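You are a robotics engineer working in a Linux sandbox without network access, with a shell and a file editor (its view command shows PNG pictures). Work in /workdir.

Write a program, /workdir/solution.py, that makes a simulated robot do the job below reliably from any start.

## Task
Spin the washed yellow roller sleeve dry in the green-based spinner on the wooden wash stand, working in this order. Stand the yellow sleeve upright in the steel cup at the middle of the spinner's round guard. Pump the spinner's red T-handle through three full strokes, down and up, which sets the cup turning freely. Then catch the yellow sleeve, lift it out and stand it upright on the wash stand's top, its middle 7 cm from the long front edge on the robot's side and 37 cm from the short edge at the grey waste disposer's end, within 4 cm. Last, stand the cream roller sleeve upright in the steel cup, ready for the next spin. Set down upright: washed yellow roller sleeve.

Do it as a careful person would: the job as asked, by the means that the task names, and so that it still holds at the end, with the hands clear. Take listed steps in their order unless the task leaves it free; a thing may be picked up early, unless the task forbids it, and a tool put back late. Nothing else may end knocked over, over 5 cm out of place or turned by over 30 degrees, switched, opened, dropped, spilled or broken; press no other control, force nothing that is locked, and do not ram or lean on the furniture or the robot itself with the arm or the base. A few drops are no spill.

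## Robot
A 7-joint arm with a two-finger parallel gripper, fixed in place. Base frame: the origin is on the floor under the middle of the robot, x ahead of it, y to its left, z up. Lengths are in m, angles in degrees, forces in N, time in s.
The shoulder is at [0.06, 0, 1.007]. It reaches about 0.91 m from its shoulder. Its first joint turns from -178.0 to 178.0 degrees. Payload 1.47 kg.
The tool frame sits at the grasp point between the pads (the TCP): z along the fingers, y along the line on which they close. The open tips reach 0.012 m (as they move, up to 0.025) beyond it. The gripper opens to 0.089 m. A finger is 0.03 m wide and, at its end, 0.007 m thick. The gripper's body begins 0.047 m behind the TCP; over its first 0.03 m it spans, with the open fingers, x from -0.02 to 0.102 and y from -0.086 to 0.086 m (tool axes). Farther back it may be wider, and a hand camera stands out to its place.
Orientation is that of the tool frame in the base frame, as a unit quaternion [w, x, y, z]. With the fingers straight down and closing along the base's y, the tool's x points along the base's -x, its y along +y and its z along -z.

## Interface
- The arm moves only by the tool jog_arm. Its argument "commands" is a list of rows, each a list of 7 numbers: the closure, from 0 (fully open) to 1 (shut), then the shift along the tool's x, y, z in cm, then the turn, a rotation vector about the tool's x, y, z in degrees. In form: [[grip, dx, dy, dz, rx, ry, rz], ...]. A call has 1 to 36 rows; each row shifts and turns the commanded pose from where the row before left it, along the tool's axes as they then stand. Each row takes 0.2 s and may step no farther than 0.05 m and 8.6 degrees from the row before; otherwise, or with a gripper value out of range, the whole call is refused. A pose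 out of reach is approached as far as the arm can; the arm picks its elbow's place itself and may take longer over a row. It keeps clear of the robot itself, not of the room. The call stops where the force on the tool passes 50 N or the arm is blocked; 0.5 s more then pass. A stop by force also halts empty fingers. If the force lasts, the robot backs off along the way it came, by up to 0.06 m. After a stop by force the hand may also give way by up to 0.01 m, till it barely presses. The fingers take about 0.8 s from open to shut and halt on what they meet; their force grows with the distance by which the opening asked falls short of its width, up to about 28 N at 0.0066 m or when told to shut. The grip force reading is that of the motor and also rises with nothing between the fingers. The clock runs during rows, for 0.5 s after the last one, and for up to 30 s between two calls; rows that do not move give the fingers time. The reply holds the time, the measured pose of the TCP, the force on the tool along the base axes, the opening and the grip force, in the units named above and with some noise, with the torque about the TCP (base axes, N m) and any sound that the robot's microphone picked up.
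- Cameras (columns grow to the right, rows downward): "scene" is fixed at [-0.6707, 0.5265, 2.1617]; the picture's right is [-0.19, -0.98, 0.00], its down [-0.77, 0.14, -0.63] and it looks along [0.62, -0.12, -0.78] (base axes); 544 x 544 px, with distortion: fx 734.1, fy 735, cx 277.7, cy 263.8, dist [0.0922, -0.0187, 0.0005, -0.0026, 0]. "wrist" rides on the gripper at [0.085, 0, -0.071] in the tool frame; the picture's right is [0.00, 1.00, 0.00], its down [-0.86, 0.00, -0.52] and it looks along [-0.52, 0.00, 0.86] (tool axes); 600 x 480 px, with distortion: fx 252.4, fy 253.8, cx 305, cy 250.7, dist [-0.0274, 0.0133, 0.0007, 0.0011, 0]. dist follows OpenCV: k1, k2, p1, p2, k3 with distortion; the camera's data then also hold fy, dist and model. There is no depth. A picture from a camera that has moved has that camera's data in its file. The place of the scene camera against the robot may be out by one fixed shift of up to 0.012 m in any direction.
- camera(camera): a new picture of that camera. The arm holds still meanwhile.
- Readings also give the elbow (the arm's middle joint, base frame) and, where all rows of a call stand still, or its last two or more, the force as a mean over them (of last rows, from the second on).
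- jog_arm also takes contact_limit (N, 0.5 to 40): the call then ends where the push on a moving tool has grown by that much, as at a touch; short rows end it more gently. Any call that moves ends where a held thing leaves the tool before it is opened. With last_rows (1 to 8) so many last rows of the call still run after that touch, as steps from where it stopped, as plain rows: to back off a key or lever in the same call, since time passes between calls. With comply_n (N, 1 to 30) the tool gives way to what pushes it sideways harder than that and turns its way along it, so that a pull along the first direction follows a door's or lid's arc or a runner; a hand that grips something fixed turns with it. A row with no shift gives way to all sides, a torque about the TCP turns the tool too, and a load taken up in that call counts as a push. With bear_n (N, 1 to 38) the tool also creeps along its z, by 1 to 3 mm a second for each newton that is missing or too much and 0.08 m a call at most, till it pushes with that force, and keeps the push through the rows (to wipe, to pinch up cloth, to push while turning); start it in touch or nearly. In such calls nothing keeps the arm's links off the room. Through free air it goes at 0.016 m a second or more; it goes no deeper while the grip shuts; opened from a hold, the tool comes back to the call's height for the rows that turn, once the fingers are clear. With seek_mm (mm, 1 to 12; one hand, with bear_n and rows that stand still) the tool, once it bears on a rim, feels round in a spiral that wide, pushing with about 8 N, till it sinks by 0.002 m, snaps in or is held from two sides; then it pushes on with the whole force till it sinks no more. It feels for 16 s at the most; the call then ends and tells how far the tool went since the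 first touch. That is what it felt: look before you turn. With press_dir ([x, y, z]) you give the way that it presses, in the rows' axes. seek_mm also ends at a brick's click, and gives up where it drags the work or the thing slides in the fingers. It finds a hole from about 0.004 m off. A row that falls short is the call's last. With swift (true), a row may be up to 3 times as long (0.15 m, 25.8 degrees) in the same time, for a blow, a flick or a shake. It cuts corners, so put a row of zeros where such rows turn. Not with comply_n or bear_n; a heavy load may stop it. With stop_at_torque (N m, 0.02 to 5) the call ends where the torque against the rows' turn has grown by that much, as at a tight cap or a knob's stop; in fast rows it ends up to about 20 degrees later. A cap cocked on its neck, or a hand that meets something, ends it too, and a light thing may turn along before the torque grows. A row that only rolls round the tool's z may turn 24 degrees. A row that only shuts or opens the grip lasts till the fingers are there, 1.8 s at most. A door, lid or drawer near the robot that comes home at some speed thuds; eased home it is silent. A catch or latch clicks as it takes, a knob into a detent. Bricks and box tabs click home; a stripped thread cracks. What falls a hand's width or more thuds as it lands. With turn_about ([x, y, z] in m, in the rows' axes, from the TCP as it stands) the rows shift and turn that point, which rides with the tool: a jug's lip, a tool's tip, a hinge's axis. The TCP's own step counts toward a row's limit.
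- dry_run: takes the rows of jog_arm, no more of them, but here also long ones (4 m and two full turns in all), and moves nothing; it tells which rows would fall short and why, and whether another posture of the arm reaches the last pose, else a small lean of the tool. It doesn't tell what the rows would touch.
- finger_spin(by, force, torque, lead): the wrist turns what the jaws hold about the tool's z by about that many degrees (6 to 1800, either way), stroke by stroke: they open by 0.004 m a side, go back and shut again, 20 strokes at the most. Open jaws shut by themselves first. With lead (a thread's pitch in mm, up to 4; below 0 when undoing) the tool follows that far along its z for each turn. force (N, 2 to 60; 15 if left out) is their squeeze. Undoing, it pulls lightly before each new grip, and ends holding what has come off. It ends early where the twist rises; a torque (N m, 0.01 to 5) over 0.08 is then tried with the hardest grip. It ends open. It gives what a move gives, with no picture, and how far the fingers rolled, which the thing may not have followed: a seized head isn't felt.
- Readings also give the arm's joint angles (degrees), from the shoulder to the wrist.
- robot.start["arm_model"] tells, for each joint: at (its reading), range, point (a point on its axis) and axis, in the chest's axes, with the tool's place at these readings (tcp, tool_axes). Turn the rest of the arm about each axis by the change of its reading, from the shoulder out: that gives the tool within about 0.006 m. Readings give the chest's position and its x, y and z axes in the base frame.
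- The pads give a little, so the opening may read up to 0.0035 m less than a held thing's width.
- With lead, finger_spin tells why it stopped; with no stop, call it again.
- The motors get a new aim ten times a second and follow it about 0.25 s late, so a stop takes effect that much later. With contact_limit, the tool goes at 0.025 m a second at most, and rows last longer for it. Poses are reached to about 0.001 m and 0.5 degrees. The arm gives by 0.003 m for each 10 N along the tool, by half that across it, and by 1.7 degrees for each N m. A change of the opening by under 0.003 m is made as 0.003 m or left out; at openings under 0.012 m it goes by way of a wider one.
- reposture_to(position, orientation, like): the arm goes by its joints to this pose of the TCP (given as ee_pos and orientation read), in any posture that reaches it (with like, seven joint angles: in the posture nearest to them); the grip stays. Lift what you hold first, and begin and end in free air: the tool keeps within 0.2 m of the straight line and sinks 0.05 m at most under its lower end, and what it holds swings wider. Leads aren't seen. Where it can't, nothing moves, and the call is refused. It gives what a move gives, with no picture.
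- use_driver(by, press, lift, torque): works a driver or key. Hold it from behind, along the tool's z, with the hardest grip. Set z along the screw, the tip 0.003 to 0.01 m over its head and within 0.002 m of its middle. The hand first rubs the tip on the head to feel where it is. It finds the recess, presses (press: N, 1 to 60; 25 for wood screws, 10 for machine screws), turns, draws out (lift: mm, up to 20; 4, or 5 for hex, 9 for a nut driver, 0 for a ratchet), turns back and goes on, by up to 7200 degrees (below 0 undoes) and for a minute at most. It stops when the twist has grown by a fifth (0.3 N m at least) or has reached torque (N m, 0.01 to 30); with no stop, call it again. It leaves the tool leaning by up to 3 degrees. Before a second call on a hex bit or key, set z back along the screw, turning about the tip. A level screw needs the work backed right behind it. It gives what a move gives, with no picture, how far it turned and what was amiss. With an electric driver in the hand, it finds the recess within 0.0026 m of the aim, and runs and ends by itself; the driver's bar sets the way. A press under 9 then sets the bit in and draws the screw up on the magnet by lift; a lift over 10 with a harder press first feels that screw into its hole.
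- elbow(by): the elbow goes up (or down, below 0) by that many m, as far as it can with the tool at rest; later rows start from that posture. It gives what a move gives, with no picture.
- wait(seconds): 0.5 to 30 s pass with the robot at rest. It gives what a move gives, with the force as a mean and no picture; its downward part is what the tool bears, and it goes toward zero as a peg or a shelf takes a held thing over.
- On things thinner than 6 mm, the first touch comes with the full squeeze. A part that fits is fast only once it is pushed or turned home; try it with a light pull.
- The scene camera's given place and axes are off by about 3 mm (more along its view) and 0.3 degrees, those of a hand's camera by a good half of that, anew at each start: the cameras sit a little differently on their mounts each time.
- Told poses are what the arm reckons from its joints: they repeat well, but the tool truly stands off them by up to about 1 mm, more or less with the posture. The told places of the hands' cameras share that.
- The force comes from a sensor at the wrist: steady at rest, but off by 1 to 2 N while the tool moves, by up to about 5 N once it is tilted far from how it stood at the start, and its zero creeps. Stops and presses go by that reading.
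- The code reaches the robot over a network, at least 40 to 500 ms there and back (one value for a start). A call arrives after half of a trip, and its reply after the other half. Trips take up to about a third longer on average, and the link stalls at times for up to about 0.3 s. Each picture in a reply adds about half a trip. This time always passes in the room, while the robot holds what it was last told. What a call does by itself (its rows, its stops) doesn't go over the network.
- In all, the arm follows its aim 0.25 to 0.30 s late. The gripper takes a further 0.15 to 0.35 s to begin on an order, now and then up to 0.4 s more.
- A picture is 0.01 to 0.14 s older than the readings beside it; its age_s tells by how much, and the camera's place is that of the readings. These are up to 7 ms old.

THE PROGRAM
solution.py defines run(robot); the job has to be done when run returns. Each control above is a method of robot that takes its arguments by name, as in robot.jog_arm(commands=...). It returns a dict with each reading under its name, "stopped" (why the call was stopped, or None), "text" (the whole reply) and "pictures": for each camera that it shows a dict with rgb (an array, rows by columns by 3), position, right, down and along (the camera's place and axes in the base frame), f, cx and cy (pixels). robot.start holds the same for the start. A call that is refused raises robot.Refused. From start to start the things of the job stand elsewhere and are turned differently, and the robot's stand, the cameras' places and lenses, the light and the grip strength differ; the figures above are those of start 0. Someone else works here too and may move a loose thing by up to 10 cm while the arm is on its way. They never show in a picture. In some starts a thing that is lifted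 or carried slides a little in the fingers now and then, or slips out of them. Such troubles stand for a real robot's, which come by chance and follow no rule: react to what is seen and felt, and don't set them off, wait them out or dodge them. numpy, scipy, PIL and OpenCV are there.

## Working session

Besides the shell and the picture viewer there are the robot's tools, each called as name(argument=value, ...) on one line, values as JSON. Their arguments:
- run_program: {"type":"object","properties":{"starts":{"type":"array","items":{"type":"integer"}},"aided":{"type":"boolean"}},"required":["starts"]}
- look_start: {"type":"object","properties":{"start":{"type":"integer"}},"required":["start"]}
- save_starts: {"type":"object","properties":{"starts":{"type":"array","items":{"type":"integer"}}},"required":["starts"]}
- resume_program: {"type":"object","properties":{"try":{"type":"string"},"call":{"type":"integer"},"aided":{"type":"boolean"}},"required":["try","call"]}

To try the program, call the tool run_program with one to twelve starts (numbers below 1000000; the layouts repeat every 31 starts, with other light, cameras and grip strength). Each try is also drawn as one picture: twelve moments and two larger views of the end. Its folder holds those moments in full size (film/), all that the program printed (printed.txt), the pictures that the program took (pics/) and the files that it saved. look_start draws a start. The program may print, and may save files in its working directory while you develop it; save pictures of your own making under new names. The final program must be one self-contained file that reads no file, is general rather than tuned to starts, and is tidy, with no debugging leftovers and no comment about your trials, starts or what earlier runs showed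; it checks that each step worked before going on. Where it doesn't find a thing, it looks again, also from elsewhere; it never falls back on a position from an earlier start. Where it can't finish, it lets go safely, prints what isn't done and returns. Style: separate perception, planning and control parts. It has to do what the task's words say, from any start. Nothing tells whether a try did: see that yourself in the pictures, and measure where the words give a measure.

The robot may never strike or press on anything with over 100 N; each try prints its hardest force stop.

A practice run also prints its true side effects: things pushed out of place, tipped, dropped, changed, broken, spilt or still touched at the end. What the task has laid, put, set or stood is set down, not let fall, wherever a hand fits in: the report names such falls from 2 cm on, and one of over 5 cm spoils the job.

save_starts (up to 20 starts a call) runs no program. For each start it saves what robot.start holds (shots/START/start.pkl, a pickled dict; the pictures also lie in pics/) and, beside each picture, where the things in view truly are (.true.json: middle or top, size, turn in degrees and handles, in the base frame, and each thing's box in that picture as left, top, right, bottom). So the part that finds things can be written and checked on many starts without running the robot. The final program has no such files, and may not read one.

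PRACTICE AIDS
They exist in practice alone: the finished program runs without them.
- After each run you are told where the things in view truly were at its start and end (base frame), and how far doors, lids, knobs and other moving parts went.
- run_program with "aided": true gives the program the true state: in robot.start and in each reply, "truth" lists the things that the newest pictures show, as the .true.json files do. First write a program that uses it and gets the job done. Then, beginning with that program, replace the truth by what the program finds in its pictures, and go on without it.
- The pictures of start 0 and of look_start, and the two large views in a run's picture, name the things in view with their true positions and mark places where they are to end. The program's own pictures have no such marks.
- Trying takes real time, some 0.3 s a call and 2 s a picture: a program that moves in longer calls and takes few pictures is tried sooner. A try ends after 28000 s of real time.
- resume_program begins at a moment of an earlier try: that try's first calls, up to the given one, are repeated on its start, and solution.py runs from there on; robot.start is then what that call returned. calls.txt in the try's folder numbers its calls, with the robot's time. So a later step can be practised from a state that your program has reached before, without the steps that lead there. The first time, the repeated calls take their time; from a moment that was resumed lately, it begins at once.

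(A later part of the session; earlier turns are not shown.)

```bash
cd /workdir; cat dev/src/a_head.py dev/src/b1_picture.py dev/src/b2_fit.py
```

```text
"""Spin the yellow roller sleeve dry, stand it on the wash stand and load the cream one.

Lengths are in m and poses are 4 x 4 matrices. Unless a name says otherwise they are in
the wash stand's frame: its origin is on the floor under the middle of the top, x points
to the waste disposer's end, y to the wall and z up.
"""
from contextlib import suppress
from typing import NamedTuple, Optional

import cv2
import numpy as np
from scipy.ndimage import gaussian_filter1d
from scipy.spatial.transform import Rotation

# ======================================================================================
# Measures of the things, and geometry
# ======================================================================================

TOP_Z = 0.9
TOP_HALF = np.array([0.4, 0.2])
GOAL = np.array([TOP_HALF[0] - 0.37, 0.07 - TOP_HALF[1]])

BASE_X, BASE_Y, BASE_Z = (-0.345, -0.065), (-0.125, 0.085), 0.94
CUP = np.array([-0.25, -0.02])
CUP_FLOOR_Z, CUP_RIM_Z = 0.952, 1.022
GUARD_RADIUS, GUARD_WALL, GUARD_Z = 0.0915, 0.004, 1.0385
HANDLE = np.array([-0.1, -0.02, 1.1295])
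HANDLE_RADIUS, HANDLE_HALF, STROKE = 0.0125, 0.0403, 0.08
BARREL_RADIUS = 0.013
DISPOSER = np.array([0.24, -0.02])
SLEEVE_RADIUS = {"yellow": 0.03, "cream": 0.0294}
SLEEVE_BORE, SLEEVE_HEIGHT, SLEEVE_BEVEL = 0.0188, 0.228, 0.002
IN_CUP, AT_GOAL = np.append(CUP, CUP_FLOOR_Z), np.append(GOAL, TOP_Z)

OPEN_GAP, FINGER_REACH, FINGER_THICKNESS = 0.089, 0.025, 0.007


class Unfinished(Exception):
    """A step of the job cannot be done."""


class Setback(Unfinished):
    """An attempt has failed, but another one may work."""


class NoWay(Setback):
    """No clear way for the arm was found."""


class Lost(Setback):
    """The sleeve is no longer in the fingers."""


def in_cup(foot):
    return foot[2] > BASE_Z


def pose(axes, place):
    """Poses from axes (..., 3, 3) and places (..., 3)."""
    shape = np.broadcast_shapes(np.shape(axes)[:-2], np.shape(place)[:-1])
    result = np.zeros(shape + (4, 4))
    result[..., :3, :3], result[..., :3, 3], result[..., 3, 3] = axes, place, 1
    return result


def turn(vector):
    """Rotation matrices from rotation vectors (..., 3)."""
    vector = np.asarray(vector, float)
    return Rotation.from_rotvec(vector.reshape(-1, 3)).as_matrix().reshape(vector.shape + (3,))


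def turn_between(a, b):
    """Rotation vectors, in the axes of poses a, that turn a into b."""
    relative = np.swapaxes(a[..., :3, :3], -1, -2) @ b[..., :3, :3]
    return Rotation.from_matrix(relative.reshape(-1, 3, 3)).as_rotvec().reshape(relative.shape[:-1])


def blend(a, b, share):
    """The poses a share of the straight way from a to b."""
    share = np.asarray(share, float)[..., None]
    return pose(a[..., :3, :3] @ turn(turn_between(a, b) * share),
                a[..., :3, 3] + (b[..., :3, 3] - a[..., :3, 3]) * share)


def shifted(poses, by):
    return pose(poses[..., :3, :3], poses[..., :3, 3] + by)


def carry(frame, points):
    """Points given in a frame, in that frame's parent."""
    return points @ frame[:3, :3].T + frame[:3, 3]


def vectors(x, y, z):
    return np.stack(np.broadcast_arrays(x, y, z), -1).astype(float)


def arc(middle, radius, first=0.0, last=2 * np.pi, pieces=24):
    """Points (..., pieces + 1, 3) on level circles about middles (..., 3)."""
    angles = np.linspace(first, last, pieces + 1, axis=-1)
    return np.asarray(middle)[..., None, :] + vectors(radius * np.cos(angles), radius * np.sin(angles), 0)


def floor_frame(x, y, yaw):
    return pose(turn([0, 0, yaw]), [x, y, 0])


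# ======================================================================================
# Perception
# ======================================================================================

def ramp(values, low, high):
    return np.clip((values - low) / (high - low), 0, 1)


def sample(image, pixels):
    """Bilinear samples of an image at pixels (..., 2)."""
    flat = np.asarray(pixels, np.float32).reshape(-1, 2)
    padded = np.resize(flat, (-(-len(flat) // 256), 256, 2))
    values = cv2.remap(image, padded, None, cv2.INTER_LINEAR, borderMode=cv2.BORDER_REPLICATE)
    return values.reshape((-1,) + image.shape[2:])[:len(flat)].reshape(pixels.shape[:-1] + image.shape[2:])


class Picture:
    """A picture and its colours, with the told poses (base frame) of its camera and of the tool."""

    def __init__(self, shot, tool):
        self.tool = tool
        self.camera = pose(np.array([shot["right"], shot["down"], shot["along"]]).T, shot["position"])
        self.focal, self.centre = np.array([shot["f"], shot["fy"]]), np.array([shot["cx"], shot["cy"]])
        self.lens = shot["dist"]
        self.rgb = shot["rgb"].astype(np.float32)
        self.size = np.array(self.rgb.shape[1::-1])
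        self.logs = np.log(cv2.GaussianBlur(self.rgb, (0, 0), 1.0) + 4)
        warm, sallow = self.logs[..., 0] - self.logs[..., 1], self.logs[..., 1] - self.logs[..., 2]
        lit = ramp(self.logs.max(2), 3.0, 3.5)
        self.colours = {
            "red": lit * ramp(warm, 0.62, 0.85),
            "green": lit * ramp(sallow / 2 - warm, 0.17, 0.28) * ramp(warm, 0.08, 0),
            "blue": lit * ramp(warm + sallow, 0.12, -0.02) * ramp(self.logs[..., 1], 5.2, 4.8),
            "yellow": lit * ramp(sallow - warm, 0.22, 0.38) * ramp(warm, -0.02, 0.06)}

    def project(self, points, camera=None):
        """The pixels of points, and which of them are in the picture, for a pose of its camera."""
        camera = self.camera if camera is None else camera
        x, y, z = np.moveaxis((points - camera[:3, 3]) @ camera[:3, :3], -1, 0)
        ahead = np.hypot(x, y) < 1.8 * z
        x, y = np.where(ahead, x, 0) / np.maximum(z, 1e-3), np.where(ahead, y, 0) / np.maximum(z, 1e-3)
        k1, k2, p1, p2, k3 = self.lens
        square = x * x + y * y
        gain = 1 + square * (k1 + square * (k2 + square * k3)) + 2 * (p1 * y + p2 * x)
        pixels = np.stack([x * gain + p2 * square, y * gain + p1 * square], -1) * self.focal + self.centre
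        return pixels, ahead & ((pixels > 2) & (pixels < self.size - 3)).all(-1)


def grid(*values):
    """All combinations of one value from each list."""
    return np.stack(np.meshgrid(*values), -1).reshape(-1, len(values))


# Coloured patches that are fixed to the stand: colour, height, weight and points.
LANDMARKS = [
    ("green", 0.93, 1.5, np.array([p for p in grid(np.linspace(-0.335, -0.075, 11), np.linspace(-0.115, 0.075, 8))
                                   if np.linalg.norm(p - CUP) > GUARD_RADIUS])),
    ("red", HANDLE[2], 1.0, grid([HANDLE[0]], HANDLE[1] + np.linspace(-0.04, 0.04, 7))),
    ("red", 1.415, 0.3, np.array([[-0.09, -0.06]])),                        # the heater's switch
    ("red", 1.163, 0.3, np.array([[0.205, -0.06]])),                        # the disposer's button
    ("blue", 1.1, 0.7, DISPOSER + grid(np.linspace(-0.06, 0.06, 4), np.linspace(-0.06, 0.06, 4))),
    ("blue", 1.385, 0.5, grid(np.linspace(-0.325, -0.075, 10), [-0.056]))]   # the heater's panel


def find_stand(pictures, random):
    """The stand's rough frame from the colours in the pictures, and how well they fit (0 to 1)."""
    cell, reach = 0.005, 1.25
    line = np.arange(-reach, reach, cell)
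    plans = []
    for colour, height, _, _ in LANDMARKS:
        total = count = 0
        for picture in pictures:
            pixels, inside = picture.project(vectors(line[None], line[:, None], height))
            total, count = total + sample(picture.colours[colour], pixels) * inside, count + inside
        plans.append((total / np.maximum(count, 1) ** 0.5).astype(np.float32))

    # A guess is the handle's place and the stand's turn; the robot stands before the front edge.
    robot, yaw = grid(np.arange(-0.5, 0.5, 0.025), np.arange(-0.85, -0.3, 0.025)), np.arange(0, 2 * np.pi, 0.09)
    handles = np.einsum("aij,nj->ani", turn(vectors(0, 0, yaw))[:, :2, :2], HANDLE[:2] - robot)
    guesses = np.column_stack([handles.reshape(-1, 2), np.repeat(yaw, len(robot))])
    for blur in (0.02, 0.014, 0.01, 0.007, 0.005, 0.005):
        cos, sin = np.cos(guesses[:, 2:]), np.sin(guesses[:, 2:])
        scores = 0
        for plan, (_, _, weight, points) in zip(plans, LANDMARKS):
            x, y = (points - HANDLE[:2]).T
            places = np.stack([cos * x - sin * y, sin * x + cos * y], -1) + guesses[:, None, :2]
            blurred = cv2.GaussianBlur(plan, (0, 0), blur / cell)
            scores = scores + weight * np.sqrt(sample(blurred, (places + reach) / cell).mean(1))
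        best = guesses[np.argsort(-scores)[:300]]
        guesses = np.vstack([best, np.repeat(best, 20, 0) + random.normal(0, [blur, blur, 3 * blur], (6000, 3))])
    frame = floor_frame(*best[0]) @ floor_frame(*-HANDLE[:2], 0)
    return frame, scores.max() / sum(weight for _, _, weight, _ in LANDMARKS)


class Line(NamedTuple):
    """A line that is expected in a picture, and how it looks there.

    An "edge" parts any two colours, a "ridge" is a thin bright line, and the other looks
    name the shade on the right of the line as one goes along it.
    """
    picture: Picture
    pixels: np.ndarray
    visible: np.ndarray
    look: str

    def pieces(self):
        """The middles, spans and unit normals of its straight pieces, and which can be seen."""
        spans = np.diff(self.pixels, axis=-2)
        normals = spans[..., ::-1] * [-1, 1] / (np.linalg.norm(spans, axis=-1, keepdims=True) + 1e-9)
        return self.pixels[..., 1:, :] - spans / 2, spans, normals, self.visible[..., 1:] & self.visible[..., :-1]

    def support(self, width=1.5):
        """For each piece, how clearly (0 to 1) the colour changes across it rather than along it."""
        middles, _, normals, visible = self.pieces()
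        across, along = (np.linalg.norm((sample(self.picture.logs, middles + width * way)
                                         - sample(self.picture.logs, middles - width * way)) @ CONTRASTS, axis=-1)
                         for way in (normals, normals[..., ::-1] * [1, -1]))
        return visible * np.maximum(across - 2 * along, 0) / (across + 0.08)

    def peaks(self, reach):
        """For each piece, the offsets along its normal of what looks like it, and their strengths."""
        middles, spans, normals, visible = self.pieces()
        offsets = np.arange(-reach - 3, reach + 3.1, 0.5)
        spots = (middles[:, None, None] + normals[:, None, None] * offsets[:, None, None]
                 + spans[:, None, None] * np.linspace(-0.4, 0.4, 5)[:, None])
        profiles = sample(self.picture.rgb, spots).mean(2)
        profiles /= profiles[:, abs(offsets) < 4].mean((1, 2), keepdims=True) + 8
        if self.look == "ridge":
            answers = -gaussian_filter1d(profiles.mean(2), 2.4, 1, order=2) * 9
        else:
            steps = gaussian_filter1d(profiles, 1.4, 1, order=1) * 5
            answers = (np.linalg.norm(steps @ CONTRASTS, axis=2) if self.look == "edge"
                       else steps @ SHADES[self.look])
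        before, at, after = answers[:, 4:-6], answers[:, 5:-5], answers[:, 6:-4]
        is_peak = (at > before) & (at >= after) & (at > 0) & visible[:, None]
        shifts = 0.25 * (after - before) / np.maximum(2 * at - before - after, 1e-9)
        return offsets[5:-5] + np.where(is_peak, shifts, 0), np.where(is_peak, at ** 2 / (at ** 2 + 0.1 ** 2), 0)


CONTRASTS = np.array([[0.33, 1.2, 0], [0.33, -1.2, 1], [0.33, 0, -1]])
SHADES = {"dark": np.array([-0.33, -0.33, -0.33]), "red": np.array([1, -0.7, -0.3]), "green": np.array([-1, 2, -1])}


def fit(model, spreads, slack):
    """The changes, within about their spreads, that lay a model's lines on the pictures.

    The model gives the lines for such changes; they begin up to slack pixels off. Also
    returned is, for each line, how many of its pieces are visible and how many were found.
    """
    changes = np.zeros(len(spreads))
    for blur in np.geomspace(slack / 2, 0.6, 5):
        lines = model(changes)
        middles, _, normals, _ = (np.concatenate(part) for part in zip(*(line.pieces() for line in lines)))
        offsets, strengths = (np.concatenate(part) for part in zip(*(line.peaks(2 * blur + 2) for line in lines)))
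        effects = np.column_stack([
            ((np.concatenate([line.pieces()[0] for line in model(changes + nudge)]) - middles) * normals).sum(1)
            for nudge in np.diag(spreads) / 100]) * 100
        step = np.zeros(len(spreads))
        for _ in range(8):
            odds = strengths * np.exp(-0.5 * ((offsets - (effects @ step)[:, None]) / blur) ** 2)
            trust = odds / (odds.sum(1, keepdims=True) + 0.15)
            found = trust.sum(1)
            step = np.linalg.solve(effects.T @ (effects * found[:, None]) + 2 * np.eye(len(step)),
                                   effects.T @ (trust * offsets).sum(1) - 2 * changes / spreads)
        changes = changes + step * spreads
    ends = np.cumsum([len(line.pixels) - 1 for line in lines])[:-1]
    return changes, np.array([(line.pieces()[3].sum(), (part > 0.5).sum())
                              for line, part in zip(lines, np.split(found, ends))])
```

```bash
cd /workdir; cat dev/src/b3_models.py dev/src/d_control.py; cat dev/devlog.py dev/lg.sh dev/build.sh
```

```text
def tangents(eye, radius):
    """The angles round an upright axis at which an eye sees the two sides of a cylinder."""
    bearing = np.arctan2(eye[..., 1], eye[..., 0])
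    half = np.arccos(np.minimum(radius / np.hypot(eye[..., 0], eye[..., 1]), 1))
    return bearing - half, bearing + half


def sight(picture, camera, points, posts):
    """The pixels of points, and which are hidden neither by the open hand nor by posts (top, radius)."""
    pixels, visible = picture.project(points, camera)
    side, down = np.moveaxis((pixels - picture.centre) / picture.focal, -1, 0)
    finger = (down > 0.12) & (abs(side) > 0.33) & (abs(side) < 0.42 + 0.9 * down)
    visible = visible & ~finger & (down < 0.62)
    rays = points - camera[:3, 3]
    for top, radius in posts:
        to_top = top - camera[:3, 3]
        slope = np.where(abs(rays[..., 2]) < 1e-6, 1e-6, rays[..., 2])
        level = np.clip(to_top[2] / slope, 0, 1)
        first, last = np.where(slope < 0, level, 0), np.where(slope < 0, 1, level)
        nearest = np.clip(rays[..., :2] @ to_top[:2] / (rays[..., :2] ** 2).sum(-1), first, last)
        miss = np.linalg.norm(nearest[..., None] * rays[..., :2] - to_top[:2], axis=-1)
        visible &= (first >= last) | (miss > radius)
    return pixels, visible


# The straight edges of an open finger that the hand's camera sees: two ends (tool frame) and pieces.
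FINGER_EDGES = [((0.015, 0.0528, -0.024), (0.015, 0.0528, -0.005), 8),
                ((0.015, 0.05185, 0), (0.015, 0.05185, 0.011), 5),
                ((0.015, 0.0508, 0.01176), (0.015, 0.0464, 0.01176), 3),
                ((0.012, 0.0444, 0.012), (-0.012, 0.0444, 0.012), 6),
                ((-0.0146, 0.0444, 0.008), (-0.0146, 0.0444, -0.019), 9)]


def finger_lines(picture, mount):
    edges = [np.linspace(first, last, pieces + 1) for first, last, pieces in FINGER_EDGES]
    return [Line(picture, *picture.project(points, mount), "dark")
            for edge in edges for points in (edge * [1, -1, 1], edge[::-1])]


def handle_outline(eye):
    """The outline of the raised handle, clockwise as the eye sees it."""
    frame = pose(np.array([[0, 1, 0], [0, 0, 1], [1, 0, 0]]), HANDLE)
    eye = carry(np.linalg.inv(frame), eye)
    first, last = tangents(eye, HANDLE_RADIUS)
    back = arc([0, 0, HANDLE_HALF], HANDLE_RADIUS, first + 2 * np.pi * (eye[2] > HANDLE_HALF), last, 4)
    front = arc([0, 0, -HANDLE_HALF], HANDLE_RADIUS, last - 2 * np.pi * (eye[2] < -HANDLE_HALF), first, 4)
    return carry(frame, np.vstack([back[:-1], np.linspace(back[-1], front[0], 9)[:-1],
                                   front[:-1], np.linspace(front[-1], back[0], 9)]))


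def stand_lines(picture, camera, posts):
    """The guard's rim, the handle, the guard's foot and the top's front edge."""
    eye, foot = camera[:3, 3], np.append(CUP, BASE_Z)
    outlines = [(arc([*CUP, GUARD_Z], GUARD_RADIUS - GUARD_WALL / 2, pieces=48), "ridge"),
                (handle_outline(eye), "red"),
                (arc(foot, GUARD_RADIUS, *tangents(eye - foot, GUARD_RADIUS), 16), "green"),
                (vectors(np.linspace(-0.39, 0.39, 31), -TOP_HALF[1], TOP_Z), "edge")]
    return [Line(picture, *sight(picture, camera, points, posts), look) for points, look in outlines]


def sleeve_lines(picture, camera, feet, radius, posts, pieces=20):
    """The outlines of upright sleeves with these feet (..., 3)."""
    eye = camera[:3, 3]
    first, last = tangents(eye - feet, radius)
    tops = feet + [0, 0, SLEEVE_HEIGHT - SLEEVE_BEVEL]
    low, high = arc(feet, radius, first, last, pieces // 2), arc(tops, radius, first, last, pieces // 2)
    outlines = [np.linspace(low[..., k, :], high[..., k, :], pieces + 1, axis=-2) for k in (0, -1)] + [low, high]
    if eye[2] > tops[..., 2].max() + 0.03:
        outlines += [arc(tops, radius, last, first + 2 * np.pi, pieces // 2),
                     arc(tops + [0, 0, SLEEVE_BEVEL / 2], SLEEVE_BORE, pieces=pieces * 3 // 4)]
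    return [Line(picture, *sight(picture, camera, points, posts), "edge") for points in outlines]


def free_places(step, room):
    """Places on the top that keep some room from the spinner and the disposer."""
    places = grid(np.arange(-0.39, 0.39, step), np.arange(-0.192, 0.06, step))
    from_base = np.abs(places - [np.mean(BASE_X), np.mean(BASE_Y)]) - [np.ptp(BASE_X) / 2, np.ptp(BASE_Y) / 2]
    return places[(from_base.max(1) > room) & (np.linalg.norm(places - DISPOSER, axis=1) > 0.07 + room)]


GUARD_POST = (np.append(CUP, GUARD_Z), GUARD_RADIUS)


class Scene:
    """What the pictures tell: the stand's frame, the camera's mount and the sleeves' feet."""

    def __init__(self, first_picture):
        self.told_mount = self.mount = np.linalg.inv(first_picture.tool) @ first_picture.camera
        self.stand = None
        self.feet = {}

    def camera(self, picture):
        return np.linalg.inv(self.stand) @ picture.tool @ self.mount

    def posts(self, but=None):
        return [(foot + [0, 0, SLEEVE_HEIGHT + 0.002], 0.032) for name, foot in self.feet.items() if name != but]

    def fit_stand(self, pictures):
        """Refines the stand's frame and the camera's mount; tells whether the spinner is seen there."""
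        def frames(changes):
            return (self.stand @ floor_frame(*(CUP + changes[6:8]), changes[8]) @ floor_frame(*-CUP, 0),
                    self.told_mount @ pose(turn(changes[3:6]), changes[:3]))

        def model(changes):
            stand, mount = frames(changes)
            return ([line for picture in pictures
                     for line in stand_lines(picture, np.linalg.inv(stand) @ picture.tool @ mount, self.posts())]
                    + [line for picture in pictures for line in finger_lines(picture, mount)])

        changes, counts = fit(model, np.array([0.002] * 3 + [0.003] * 3 + [0.02, 0.02, 0.06]), 18)
        visible, found = counts[:4 * len(pictures)].reshape(-1, 4, 2).sum(0)[:2].T
        self.info = (visible, found)
        if (found < np.maximum(0.5 * visible, [20, 12])).any():
            return False
        self.stand, self.mount = frames(changes)
        return True

    def handle_is_up(self, picture):
        camera = self.camera(picture)

        def model(rise):
            outline = handle_outline(camera[:3, 3] - [0, 0, *rise]) + [0, 0, *rise]
            return [Line(picture, *picture.project(outline, camera), "red")]

        rise, ((visible, found),) = fit(model, np.array([0.004]), 14)
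        self.info = (rise, visible, found)
        return rise[0] > -0.004 and found > max(0.4 * visible, 5)

    def lines(self, name, picture, feet, pieces=20):
        return sleeve_lines(picture, self.camera(picture), feet, SLEEVE_RADIUS[name],
                            self.posts(but=name) + [GUARD_POST], pieces)

    def colour_share(self, name, picture, feet):
        """How much of what is seen of sleeves at these feet has the named sleeve's colour.

        From high up the top is judged, because the sides lose their colour at a glancing view.
        """
        camera, radius = self.camera(picture), SLEEVE_RADIUS[name]
        rise = camera[:3, 3] - feet - [0, 0, SLEEVE_HEIGHT]
        top = arc(feet + [0, 0, SLEEVE_HEIGHT], (radius + SLEEVE_BORE) / 2, pieces=12)
        side = arc(feet, radius, *tangents(rise, 0), 2)[..., 1:2, :] + vectors(0, 0, np.linspace(0.1, 0.2, 13))
        steep = rise[..., 2] > 0.5 * np.linalg.norm(rise, axis=-1)
        pixels, visible = sight(picture, camera, np.where(steep[..., None, None], top, side),
                                self.posts(but=name) + [GUARD_POST])
        yellow = ((sample(picture.colours["yellow"], pixels) * visible).sum(-1) + 0.25) / (visible.sum(-1) + 0.5)
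        return yellow if name == "yellow" else 1 - yellow

    def fit_sleeve(self, name, picture, foot, slack=12):
        """A refined foot, and how much of the sleeve's outline and colour is found there (0 to 1)."""
        changes, counts = fit(lambda shift: self.lines(name, picture, foot + [*shift, 0]), np.full(2, 0.008), slack)
        foot = foot + [*changes, 0]
        visible, found = counts.sum(0)
        if any(np.linalg.norm((other - foot)[:2]) < 0.04 for key, other in self.feet.items() if key != name):
            found = 0
        return foot, found / max(visible, 20) * min(2 * self.colour_share(name, picture, foot), 1)

    def likely_feet(self, name, picture):
        """The places on the top and in the cup where the picture most suggests the sleeve."""
        on_top, play = free_places(0.004, 0.02), grid((-0.002, 0, 0.002), (-0.002, 0, 0.002))
        for feet in vectors(*on_top.T, TOP_Z), IN_CUP + vectors(*play.T, 0):
            lines = self.lines(name, picture, feet, 12)
            support = sum(line.support().sum(1) for line in lines)
            visible = sum(line.pieces()[3].sum(1) for line in lines)
            yield feet[np.argmax(support / (visible + 20) * (0.2 + self.colour_share(name, picture, feet)))]

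    def search_sleeve(self, name, picture):
        """Looks for a standing sleeve where it was last, else everywhere; tells whether it is found."""
        share = 0
        if name in self.feet:
            foot, share = self.fit_sleeve(name, picture, self.feet.pop(name), 6)
        if share < 0.75:
            foot, share = max((self.fit_sleeve(name, picture, foot, 6) for foot in self.likely_feet(name, picture)),
                              key=lambda fitted: fitted[1])
        self.info = (share,)
        if share > 0.68:
            self.feet[name] = foot
        return name in self.feet


class HeldSleeve:
    """Follows a sleeve in the fingers by its mottled nap. Its poses are in the tool frame.

    A state tells how a patch of it has tilted, shifted ahead and slid up between the pads,
    and to what share of its width it is squashed.
    """
    STEP, PATCH_HALF, SPIN_MARGIN, MATCH = 0.0005, (0.016, 0.035), 0.013, 0.33
    # For each round of the search: the reach in tilt, shift, slide and squash, and how many values are tried.
    ROUNDS = [((0.14, 0.016, 0.03, 0), (3, 29, 1, 1)), ((0.07, 0.0012, 0.003, 0.08), (3, 3, 1, 5)),
              ((0.1, 0.0015, 0.002, 0), (9, 7, 1, 1)), ((0.05, 0.0008, 0.002, 0), (9, 7, 1, 1))]

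    def __init__(self, picture, mount, gripped):
        self.mount, self.gripped = mount, gripped
        self.patch_height = np.linalg.inv(gripped)[2, 3] - 0.05
        self.pose, self.slide = gripped, 0.0
        self.pattern = self.unwrap(self.grain(picture), picture, (0, 0, 0, 0.72), (0, 0))

    @staticmethod
    def grain(picture):
        brightness = np.log(picture.rgb.sum(2) + 12)
        return cv2.GaussianBlur(brightness, (0, 0), 1.3) - cv2.GaussianBlur(brightness, (0, 0), 4.5)

    def moved(self, tilt, shift, slide):
        return (self.gripped @ pose(turn([tilt, 0, 0]), [0, shift, self.patch_height + slide])
                @ pose(np.eye(3), [0, 0, -self.patch_height]))

    def unwrap(self, grain, picture, state, margins):
        """The patch on the sleeve's near side as a flat image, without its lengthwise streaks."""
        radius = SLEEVE_RADIUS["yellow"]
        around, along = (np.arange(-half, half + 1e-6, self.STEP) for half in np.add(self.PATCH_HALF, margins))
        points = vectors(state[3] * radius * np.sin(around / radius), -radius * np.cos(around / radius),
                         self.patch_height + along[:, None])
        pixels, inside = picture.project(carry(self.moved(*state[:3]), points), self.mount)
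        patch = sample(grain, pixels)
        patch = (patch - cv2.blur(patch, (1, 41))) * inside
        return patch / np.sqrt(cv2.blur(patch * patch, (21, 21)) + 1e-6)

    def follow(self, picture):
        """Updates the pose from a new picture; tells whether the nap is found in it."""
        grain, state = self.grain(picture), np.array([0, -0.004, -0.016, 0.74])
        for reaches, counts in self.ROUNDS:
            trials = state + reaches * grid(*(np.linspace(-1, 1, count) * (count > 1) for count in counts))
            matches = np.array([cv2.matchTemplate(self.unwrap(grain, picture, trial, (self.SPIN_MARGIN, reaches[2])),
                                                  self.pattern, cv2.TM_CCORR_NORMED).max(1) for trial in trials])
            weights = np.maximum(matches - 0.95 * matches.max(), 0) + 1e-12
            weights /= weights.sum()
            state = weights.sum(1) @ trials
            along = weights.sum(0) @ np.arange(weights.shape[1]) * self.STEP - reaches[2]
            state[1:3] += -np.sin(state[0]) * along, np.cos(state[0]) * along
        self.info = (matches.max(), state)
        if matches.max() < self.MATCH:
            return False
        self.pose, self.slide = self.moved(*state[:3]), state[2]
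        return True
# ======================================================================================
# Control
# ======================================================================================

class Hand:
    """Moves the tool and the fingers, and keeps the latest readings. Poses are in the base frame."""

    def __init__(self, robot):
        self.robot, self.readings = robot, robot.start
        self.closure = 0.0
        self.up = self.pose[2, :3]

    @property
    def pose(self):
        w, x, y, z = self.readings["orientation"]
        return pose(Rotation.from_quat([x, y, z, w]).as_matrix(), self.readings["ee_pos"])

    @property
    def joints(self):
        return np.radians(self.readings["joint angles"])

    @property
    def gap(self):
        return self.readings["finger_gap"]

    @property
    def squeeze(self):
        return self.readings["finger_force"]

    def jog(self, steps, **options):
        """Runs steps (shift in m and turn in radians, along the tool's axes); tells why it stopped."""
        rows = [[self.closure, *(100 * step[:3]).tolist(), *np.degrees(step[3:]).tolist()] for step in steps]
        for first in range(0, len(rows), 36):
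            self.readings = self.robot.jog_arm(commands=rows[first:first + 36], **options)
            if self.readings["stopped"]:
                break
        return self.readings["stopped"]

    def move(self, goal, pace=1.0):
        """Goes straight to a pose through free air, starting and ending softly; tells why it stopped."""
        start = self.pose
        twist = turn_between(start, goal)
        size = max(np.linalg.norm(goal[:3, 3] - start[:3, 3]) / 0.04, np.linalg.norm(twist) / 0.14) / pace
        count = int(np.ceil(size)) + 2 if size > 0.3 else 1
        speeds = np.minimum(np.minimum(np.arange(count), np.arange(count)[::-1]) * 0.5 + 0.3, 1)
        speeds = speeds if speeds.sum() >= size else np.insert(speeds, count // 2, 1)
        poses = blend(start, goal, np.append(0, np.cumsum(speeds)) / speeds.sum())
        shifts = np.einsum("nji,nj->ni", poses[:-1, :3, :3], np.diff(poses[:, :3, 3], axis=0))
        turns = twist * (speeds / speeds.sum())[:, None]
        stopped = self.jog(np.vstack([np.hstack([shifts, turns]), np.zeros(6)]))
        self.up = self.pose[2, :3]
        return stopped

    def climb(self, heights, **options):
        """Steps the commanded pose straight up or down, however a load bends the arm meanwhile."""
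        return self.jog(np.outer(heights, np.append(self.up, np.zeros(3))), **options)

    def set_gap(self, gap):
        """Drives the fingers to an opening and waits till they are there or at rest."""
        self.closure = float(np.clip(1 - gap / OPEN_GAP, 0, 1))
        for _ in range(4):
            earlier = self.gap
            self.jog(np.zeros((4, 6)))
            if abs(self.gap - gap) < 0.002 or abs(self.gap - earlier) < 0.0005:
                break

    def look(self, camera="wrist"):
        return Picture(self.robot.camera(camera=camera)["pictures"][camera], self.pose)


def steps(length, size):
    """Equal steps, of a size at most, that add up to a length."""
    count = int(np.ceil(abs(length) / size))
    return [length / max(count, 1)] * count




# ---------------- development logging ----------------
import functools, pickle, time, traceback
LOG = open("log.txt", "w")
REC = []
STATE = {"depth": 0, "job": None, "n": 0, "pic": 0}
np.set_printoptions(precision=4, suppress=True, linewidth=200)


def L(*a):
    job = STATE["job"]
    clock = job.hand.readings.get("clock", 0) if job is not None and hasattr(job, "hand") else 0
    print(f"{clock:6.1f} c{STATE['n']:<3d}" + "  " * STATE["depth"], *a, file=LOG, flush=True)


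def short(v):
    if isinstance(v, Picture):
        return f"pic{getattr(v, 'num', '?')}"
    if isinstance(v, np.ndarray):
        return "P" + str(v[:3, 3]) if v.shape == (4, 4) else str(v) if v.size < 8 else f"arr{v.shape}"
    if isinstance(v, (list, tuple)):
        return "[" + ", ".join(short(x) for x in v) + "]" if len(v) < 5 and not isinstance(v, Stage) else f"seq{len(v)}"
    if isinstance(v, (float, np.floating)):
        return f"{v:.4f}"
    return str(v)


def trace(cls, name, quiet=False, after=None):
    f = getattr(cls, name)

    @functools.wraps(f)
    def g(self, *a, **k):
        if cls is Job:
            STATE["job"] = self
        if not quiet:
            L(">", name, *[short(x) for x in a][:2])
        STATE["depth"] += 1
        t = time.process_time()
        try:
            r = f(self, *a, **k)
        except Exception as e:
            STATE["depth"] -= 1
            L("!", name, repr(e))
            raise
        STATE["depth"] -= 1
        if quiet or after:
            L("=", name, after(self, a, r) if after else short(r), f"({time.process_time() - t:.1f}s)")
        return r
    setattr(cls, name, g)


for n in "face view find_spinner look_over measure_spinner grip release feel_for_cup set_down transfer put_back clear_the_way put pump let_go".split():
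    trace(Job, n)
trace(Job, "stroke", after=lambda s, a, r: short(r))
trace(Job, "lower", after=lambda s, a, r: f"{r} foot {s.foot}")
trace(Job, "bring", True, lambda s, a, r: f"aim {a[0][:3, 3]} foot {s.foot} lean {np.degrees(turn_between(a[0], s.tool @ s.held.pose))[0]:.1f} heater {tool_room(s.tool[None], s.tool[None], hand_spheres(GRIP_GAP), HEATER)[0] * 1000:.0f}")
trace(Planner, "plan", True, lambda s, a, r: short(s.info) + f" vias {[len(w) for w, _ in r]}")
trace(Scene, "fit_stand", True, lambda s, a, r: f"{r} {short(s.info)} cup(base) {carry(s.stand, IN_CUP)} yaw {np.degrees(np.arctan2(s.stand[1, 0], s.stand[0, 0])):.2f}")
trace(Scene, "handle_is_up", True, lambda s, a, r: f"{short(a[0])} {r} {short(s.info)}")
trace(Scene, "search_sleeve", True, lambda s, a, r: f"{a[0]} {short(a[1])} {r} {short(s.info)} {s.feet.get(a[0])}")
trace(Job, "sight_sleeve", True, lambda s, a, r: f"{a[0]} {r} base {carry(s.scene.stand, r)}")
trace(HeldSleeve, "follow", True, lambda s, a, r: f"{short(a[0])} ncc {s.info[0]:.2f} slide {s.slide * 1000:.1f} tilt {np.degrees(turn_between(s.gripped, s.pose))[0]:.1f} dfoot {(np.linalg.inv(s.gripped) @ s.pose)[1, 3] * 1000:.1f} gap {STATE['job'].hand.gap:.4f} sq {STATE['job'].hand.squeeze:.1f}")

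_fit_sleeve = Scene.fit_sleeve
def fit_sleeve(self, name, picture, foot, slack=12):
    r = _fit_sleeve(self, name, picture, foot, slack)
    if slack == 12:
        L("  fit_sleeve", name, short(picture), "shift", (r[0] - foot)[:2], f"share {r[1]:.2f}")
    return r
Scene.fit_sleeve = fit_sleeve

_find_stand = find_stand
def find_stand(pictures, random):
    r = _find_stand(pictures, random)
    L("= find_stand", carry(r[0], IN_CUP), f"yaw {np.degrees(np.arctan2(r[0][1, 0], r[0][0, 0])):.1f} q {r[1]:.2f}")
    return r

_look = Hand.look
def look(self, camera="wrist"):
    p = _look(self, camera)
    STATE["pic"] += 1
    p.num = STATE["pic"]
    job = STATE["job"]
    REC.append(dict(num=p.num, call=STATE["n"], tool=p.tool, camera=p.camera, stand=job.scene.stand, mount=job.scene.mount,
                    feet=dict(job.scene.feet), held=None if job.held is None else (job.held.gripped, job.held.pose),
                    joints=self.joints))
    return p
Hand.look = look


class Spy:
    def __init__(self, robot):
        self.robot, self.start, self.Refused = robot, robot.start, robot.Refused

    def camera(self, **k):
        STATE["n"] += 1
        r = self.robot.camera(**k)
        if "truth" in r:
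            STATE["truth"] = r["truth"]
        return r

    def jog_arm(self, **k):
        STATE["n"] += 1
        r = self.robot.jog_arm(**k)
        F = np.array(r["force"])
        if r["stopped"] or np.linalg.norm(F) > 6 or "contact_limit" in k or "sound" in r["text"].lower():
            extra = [x for x in r["text"].split("\n") if "sound" in x.lower() or "heard" in x.lower()]
            L("  jog", len(k["commands"]), "stop:", (r["stopped"] or "").split(";")[0].replace("the force on the tool changed by as much as was asked", "touch").replace("stopped in ", ""), "F", F, "z", r["ee_pos"][2], extra)
        return r


_run = run
def run(robot):
    t = time.process_time()
    try:
        _run(Spy(robot))
    except Exception:
        L(traceback.format_exc())
        print(traceback.format_exc()[-600:])
    L(f"cpu {time.process_time() - t:.0f}")
    pickle.dump(REC, open("rec.pkl", "wb"))
#!/bin/sh
# lg.sh RUNPREFIX: the noteworthy lines of the logs
for d in /workdir/runs/$1*; do echo "== $(basename $d): $(grep -c 'jog 8 stop: row' $d/log.txt) missed probes; $(grep 'fit_stand' $d/log.txt | grep -c False) failed fits; plans $(grep '= plan' $d/log.txt | sed 's/.*plan \[\([0-9]*\), \([0-9.]*\),.*/\2/' | sort -n | head -2 | tr '\n' ' ') minshare $(grep 'fit_sleeve' $d/log.txt | sed 's/.*share //' | sort -n | head -2 | tr '\n' ' ') search $(grep 'search_sleeve' $d/log.txt | awk '{print $8}' | tr -d '[]' | sort -n | head -2| tr '\n' ' ') ncc $(grep '= follow' $d/log.txt | sed 's/.*ncc \([0-9.]*\).*/\1/' | sort -n | head -1) sq $(grep '= follow' $d/log.txt | sed 's/.*sq \([0-9.]*\).*/\1/' | sort -n | sed -n '1p;$p' | tr '\n' ' ') slide $(grep '= follow' $d/log.txt | sed 's/.*slide \([-0-9.]*\).*/\1/' | sort -n | head -1) Fmax $(grep ' jog ' $d/log.txt | sed 's/.*F \[.*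 \([-0-9.]*\) *\] z.*/\1/' | sort -n | tail -1)"; grep -E ' ! |False|Traceback|heard' $d/log.txt | grep -v 'thud' | cut -c1-170; done
#!/bin/sh
# build.sh [dev]: concatenates the parts; with "dev" the logging wrapper is appended
cd /workdir/dev
cat src/a_head.py src/b1_picture.py src/b2_fit.py src/b3_models.py src/c_plan.py src/d_control.py src/e_job.py > full.py
if [ "$1" = dev ]; then cat full.py devlog.py $2 > ../solution.py; else grep -v 'self\.info = ' full.py > ../solution.py; fi
```

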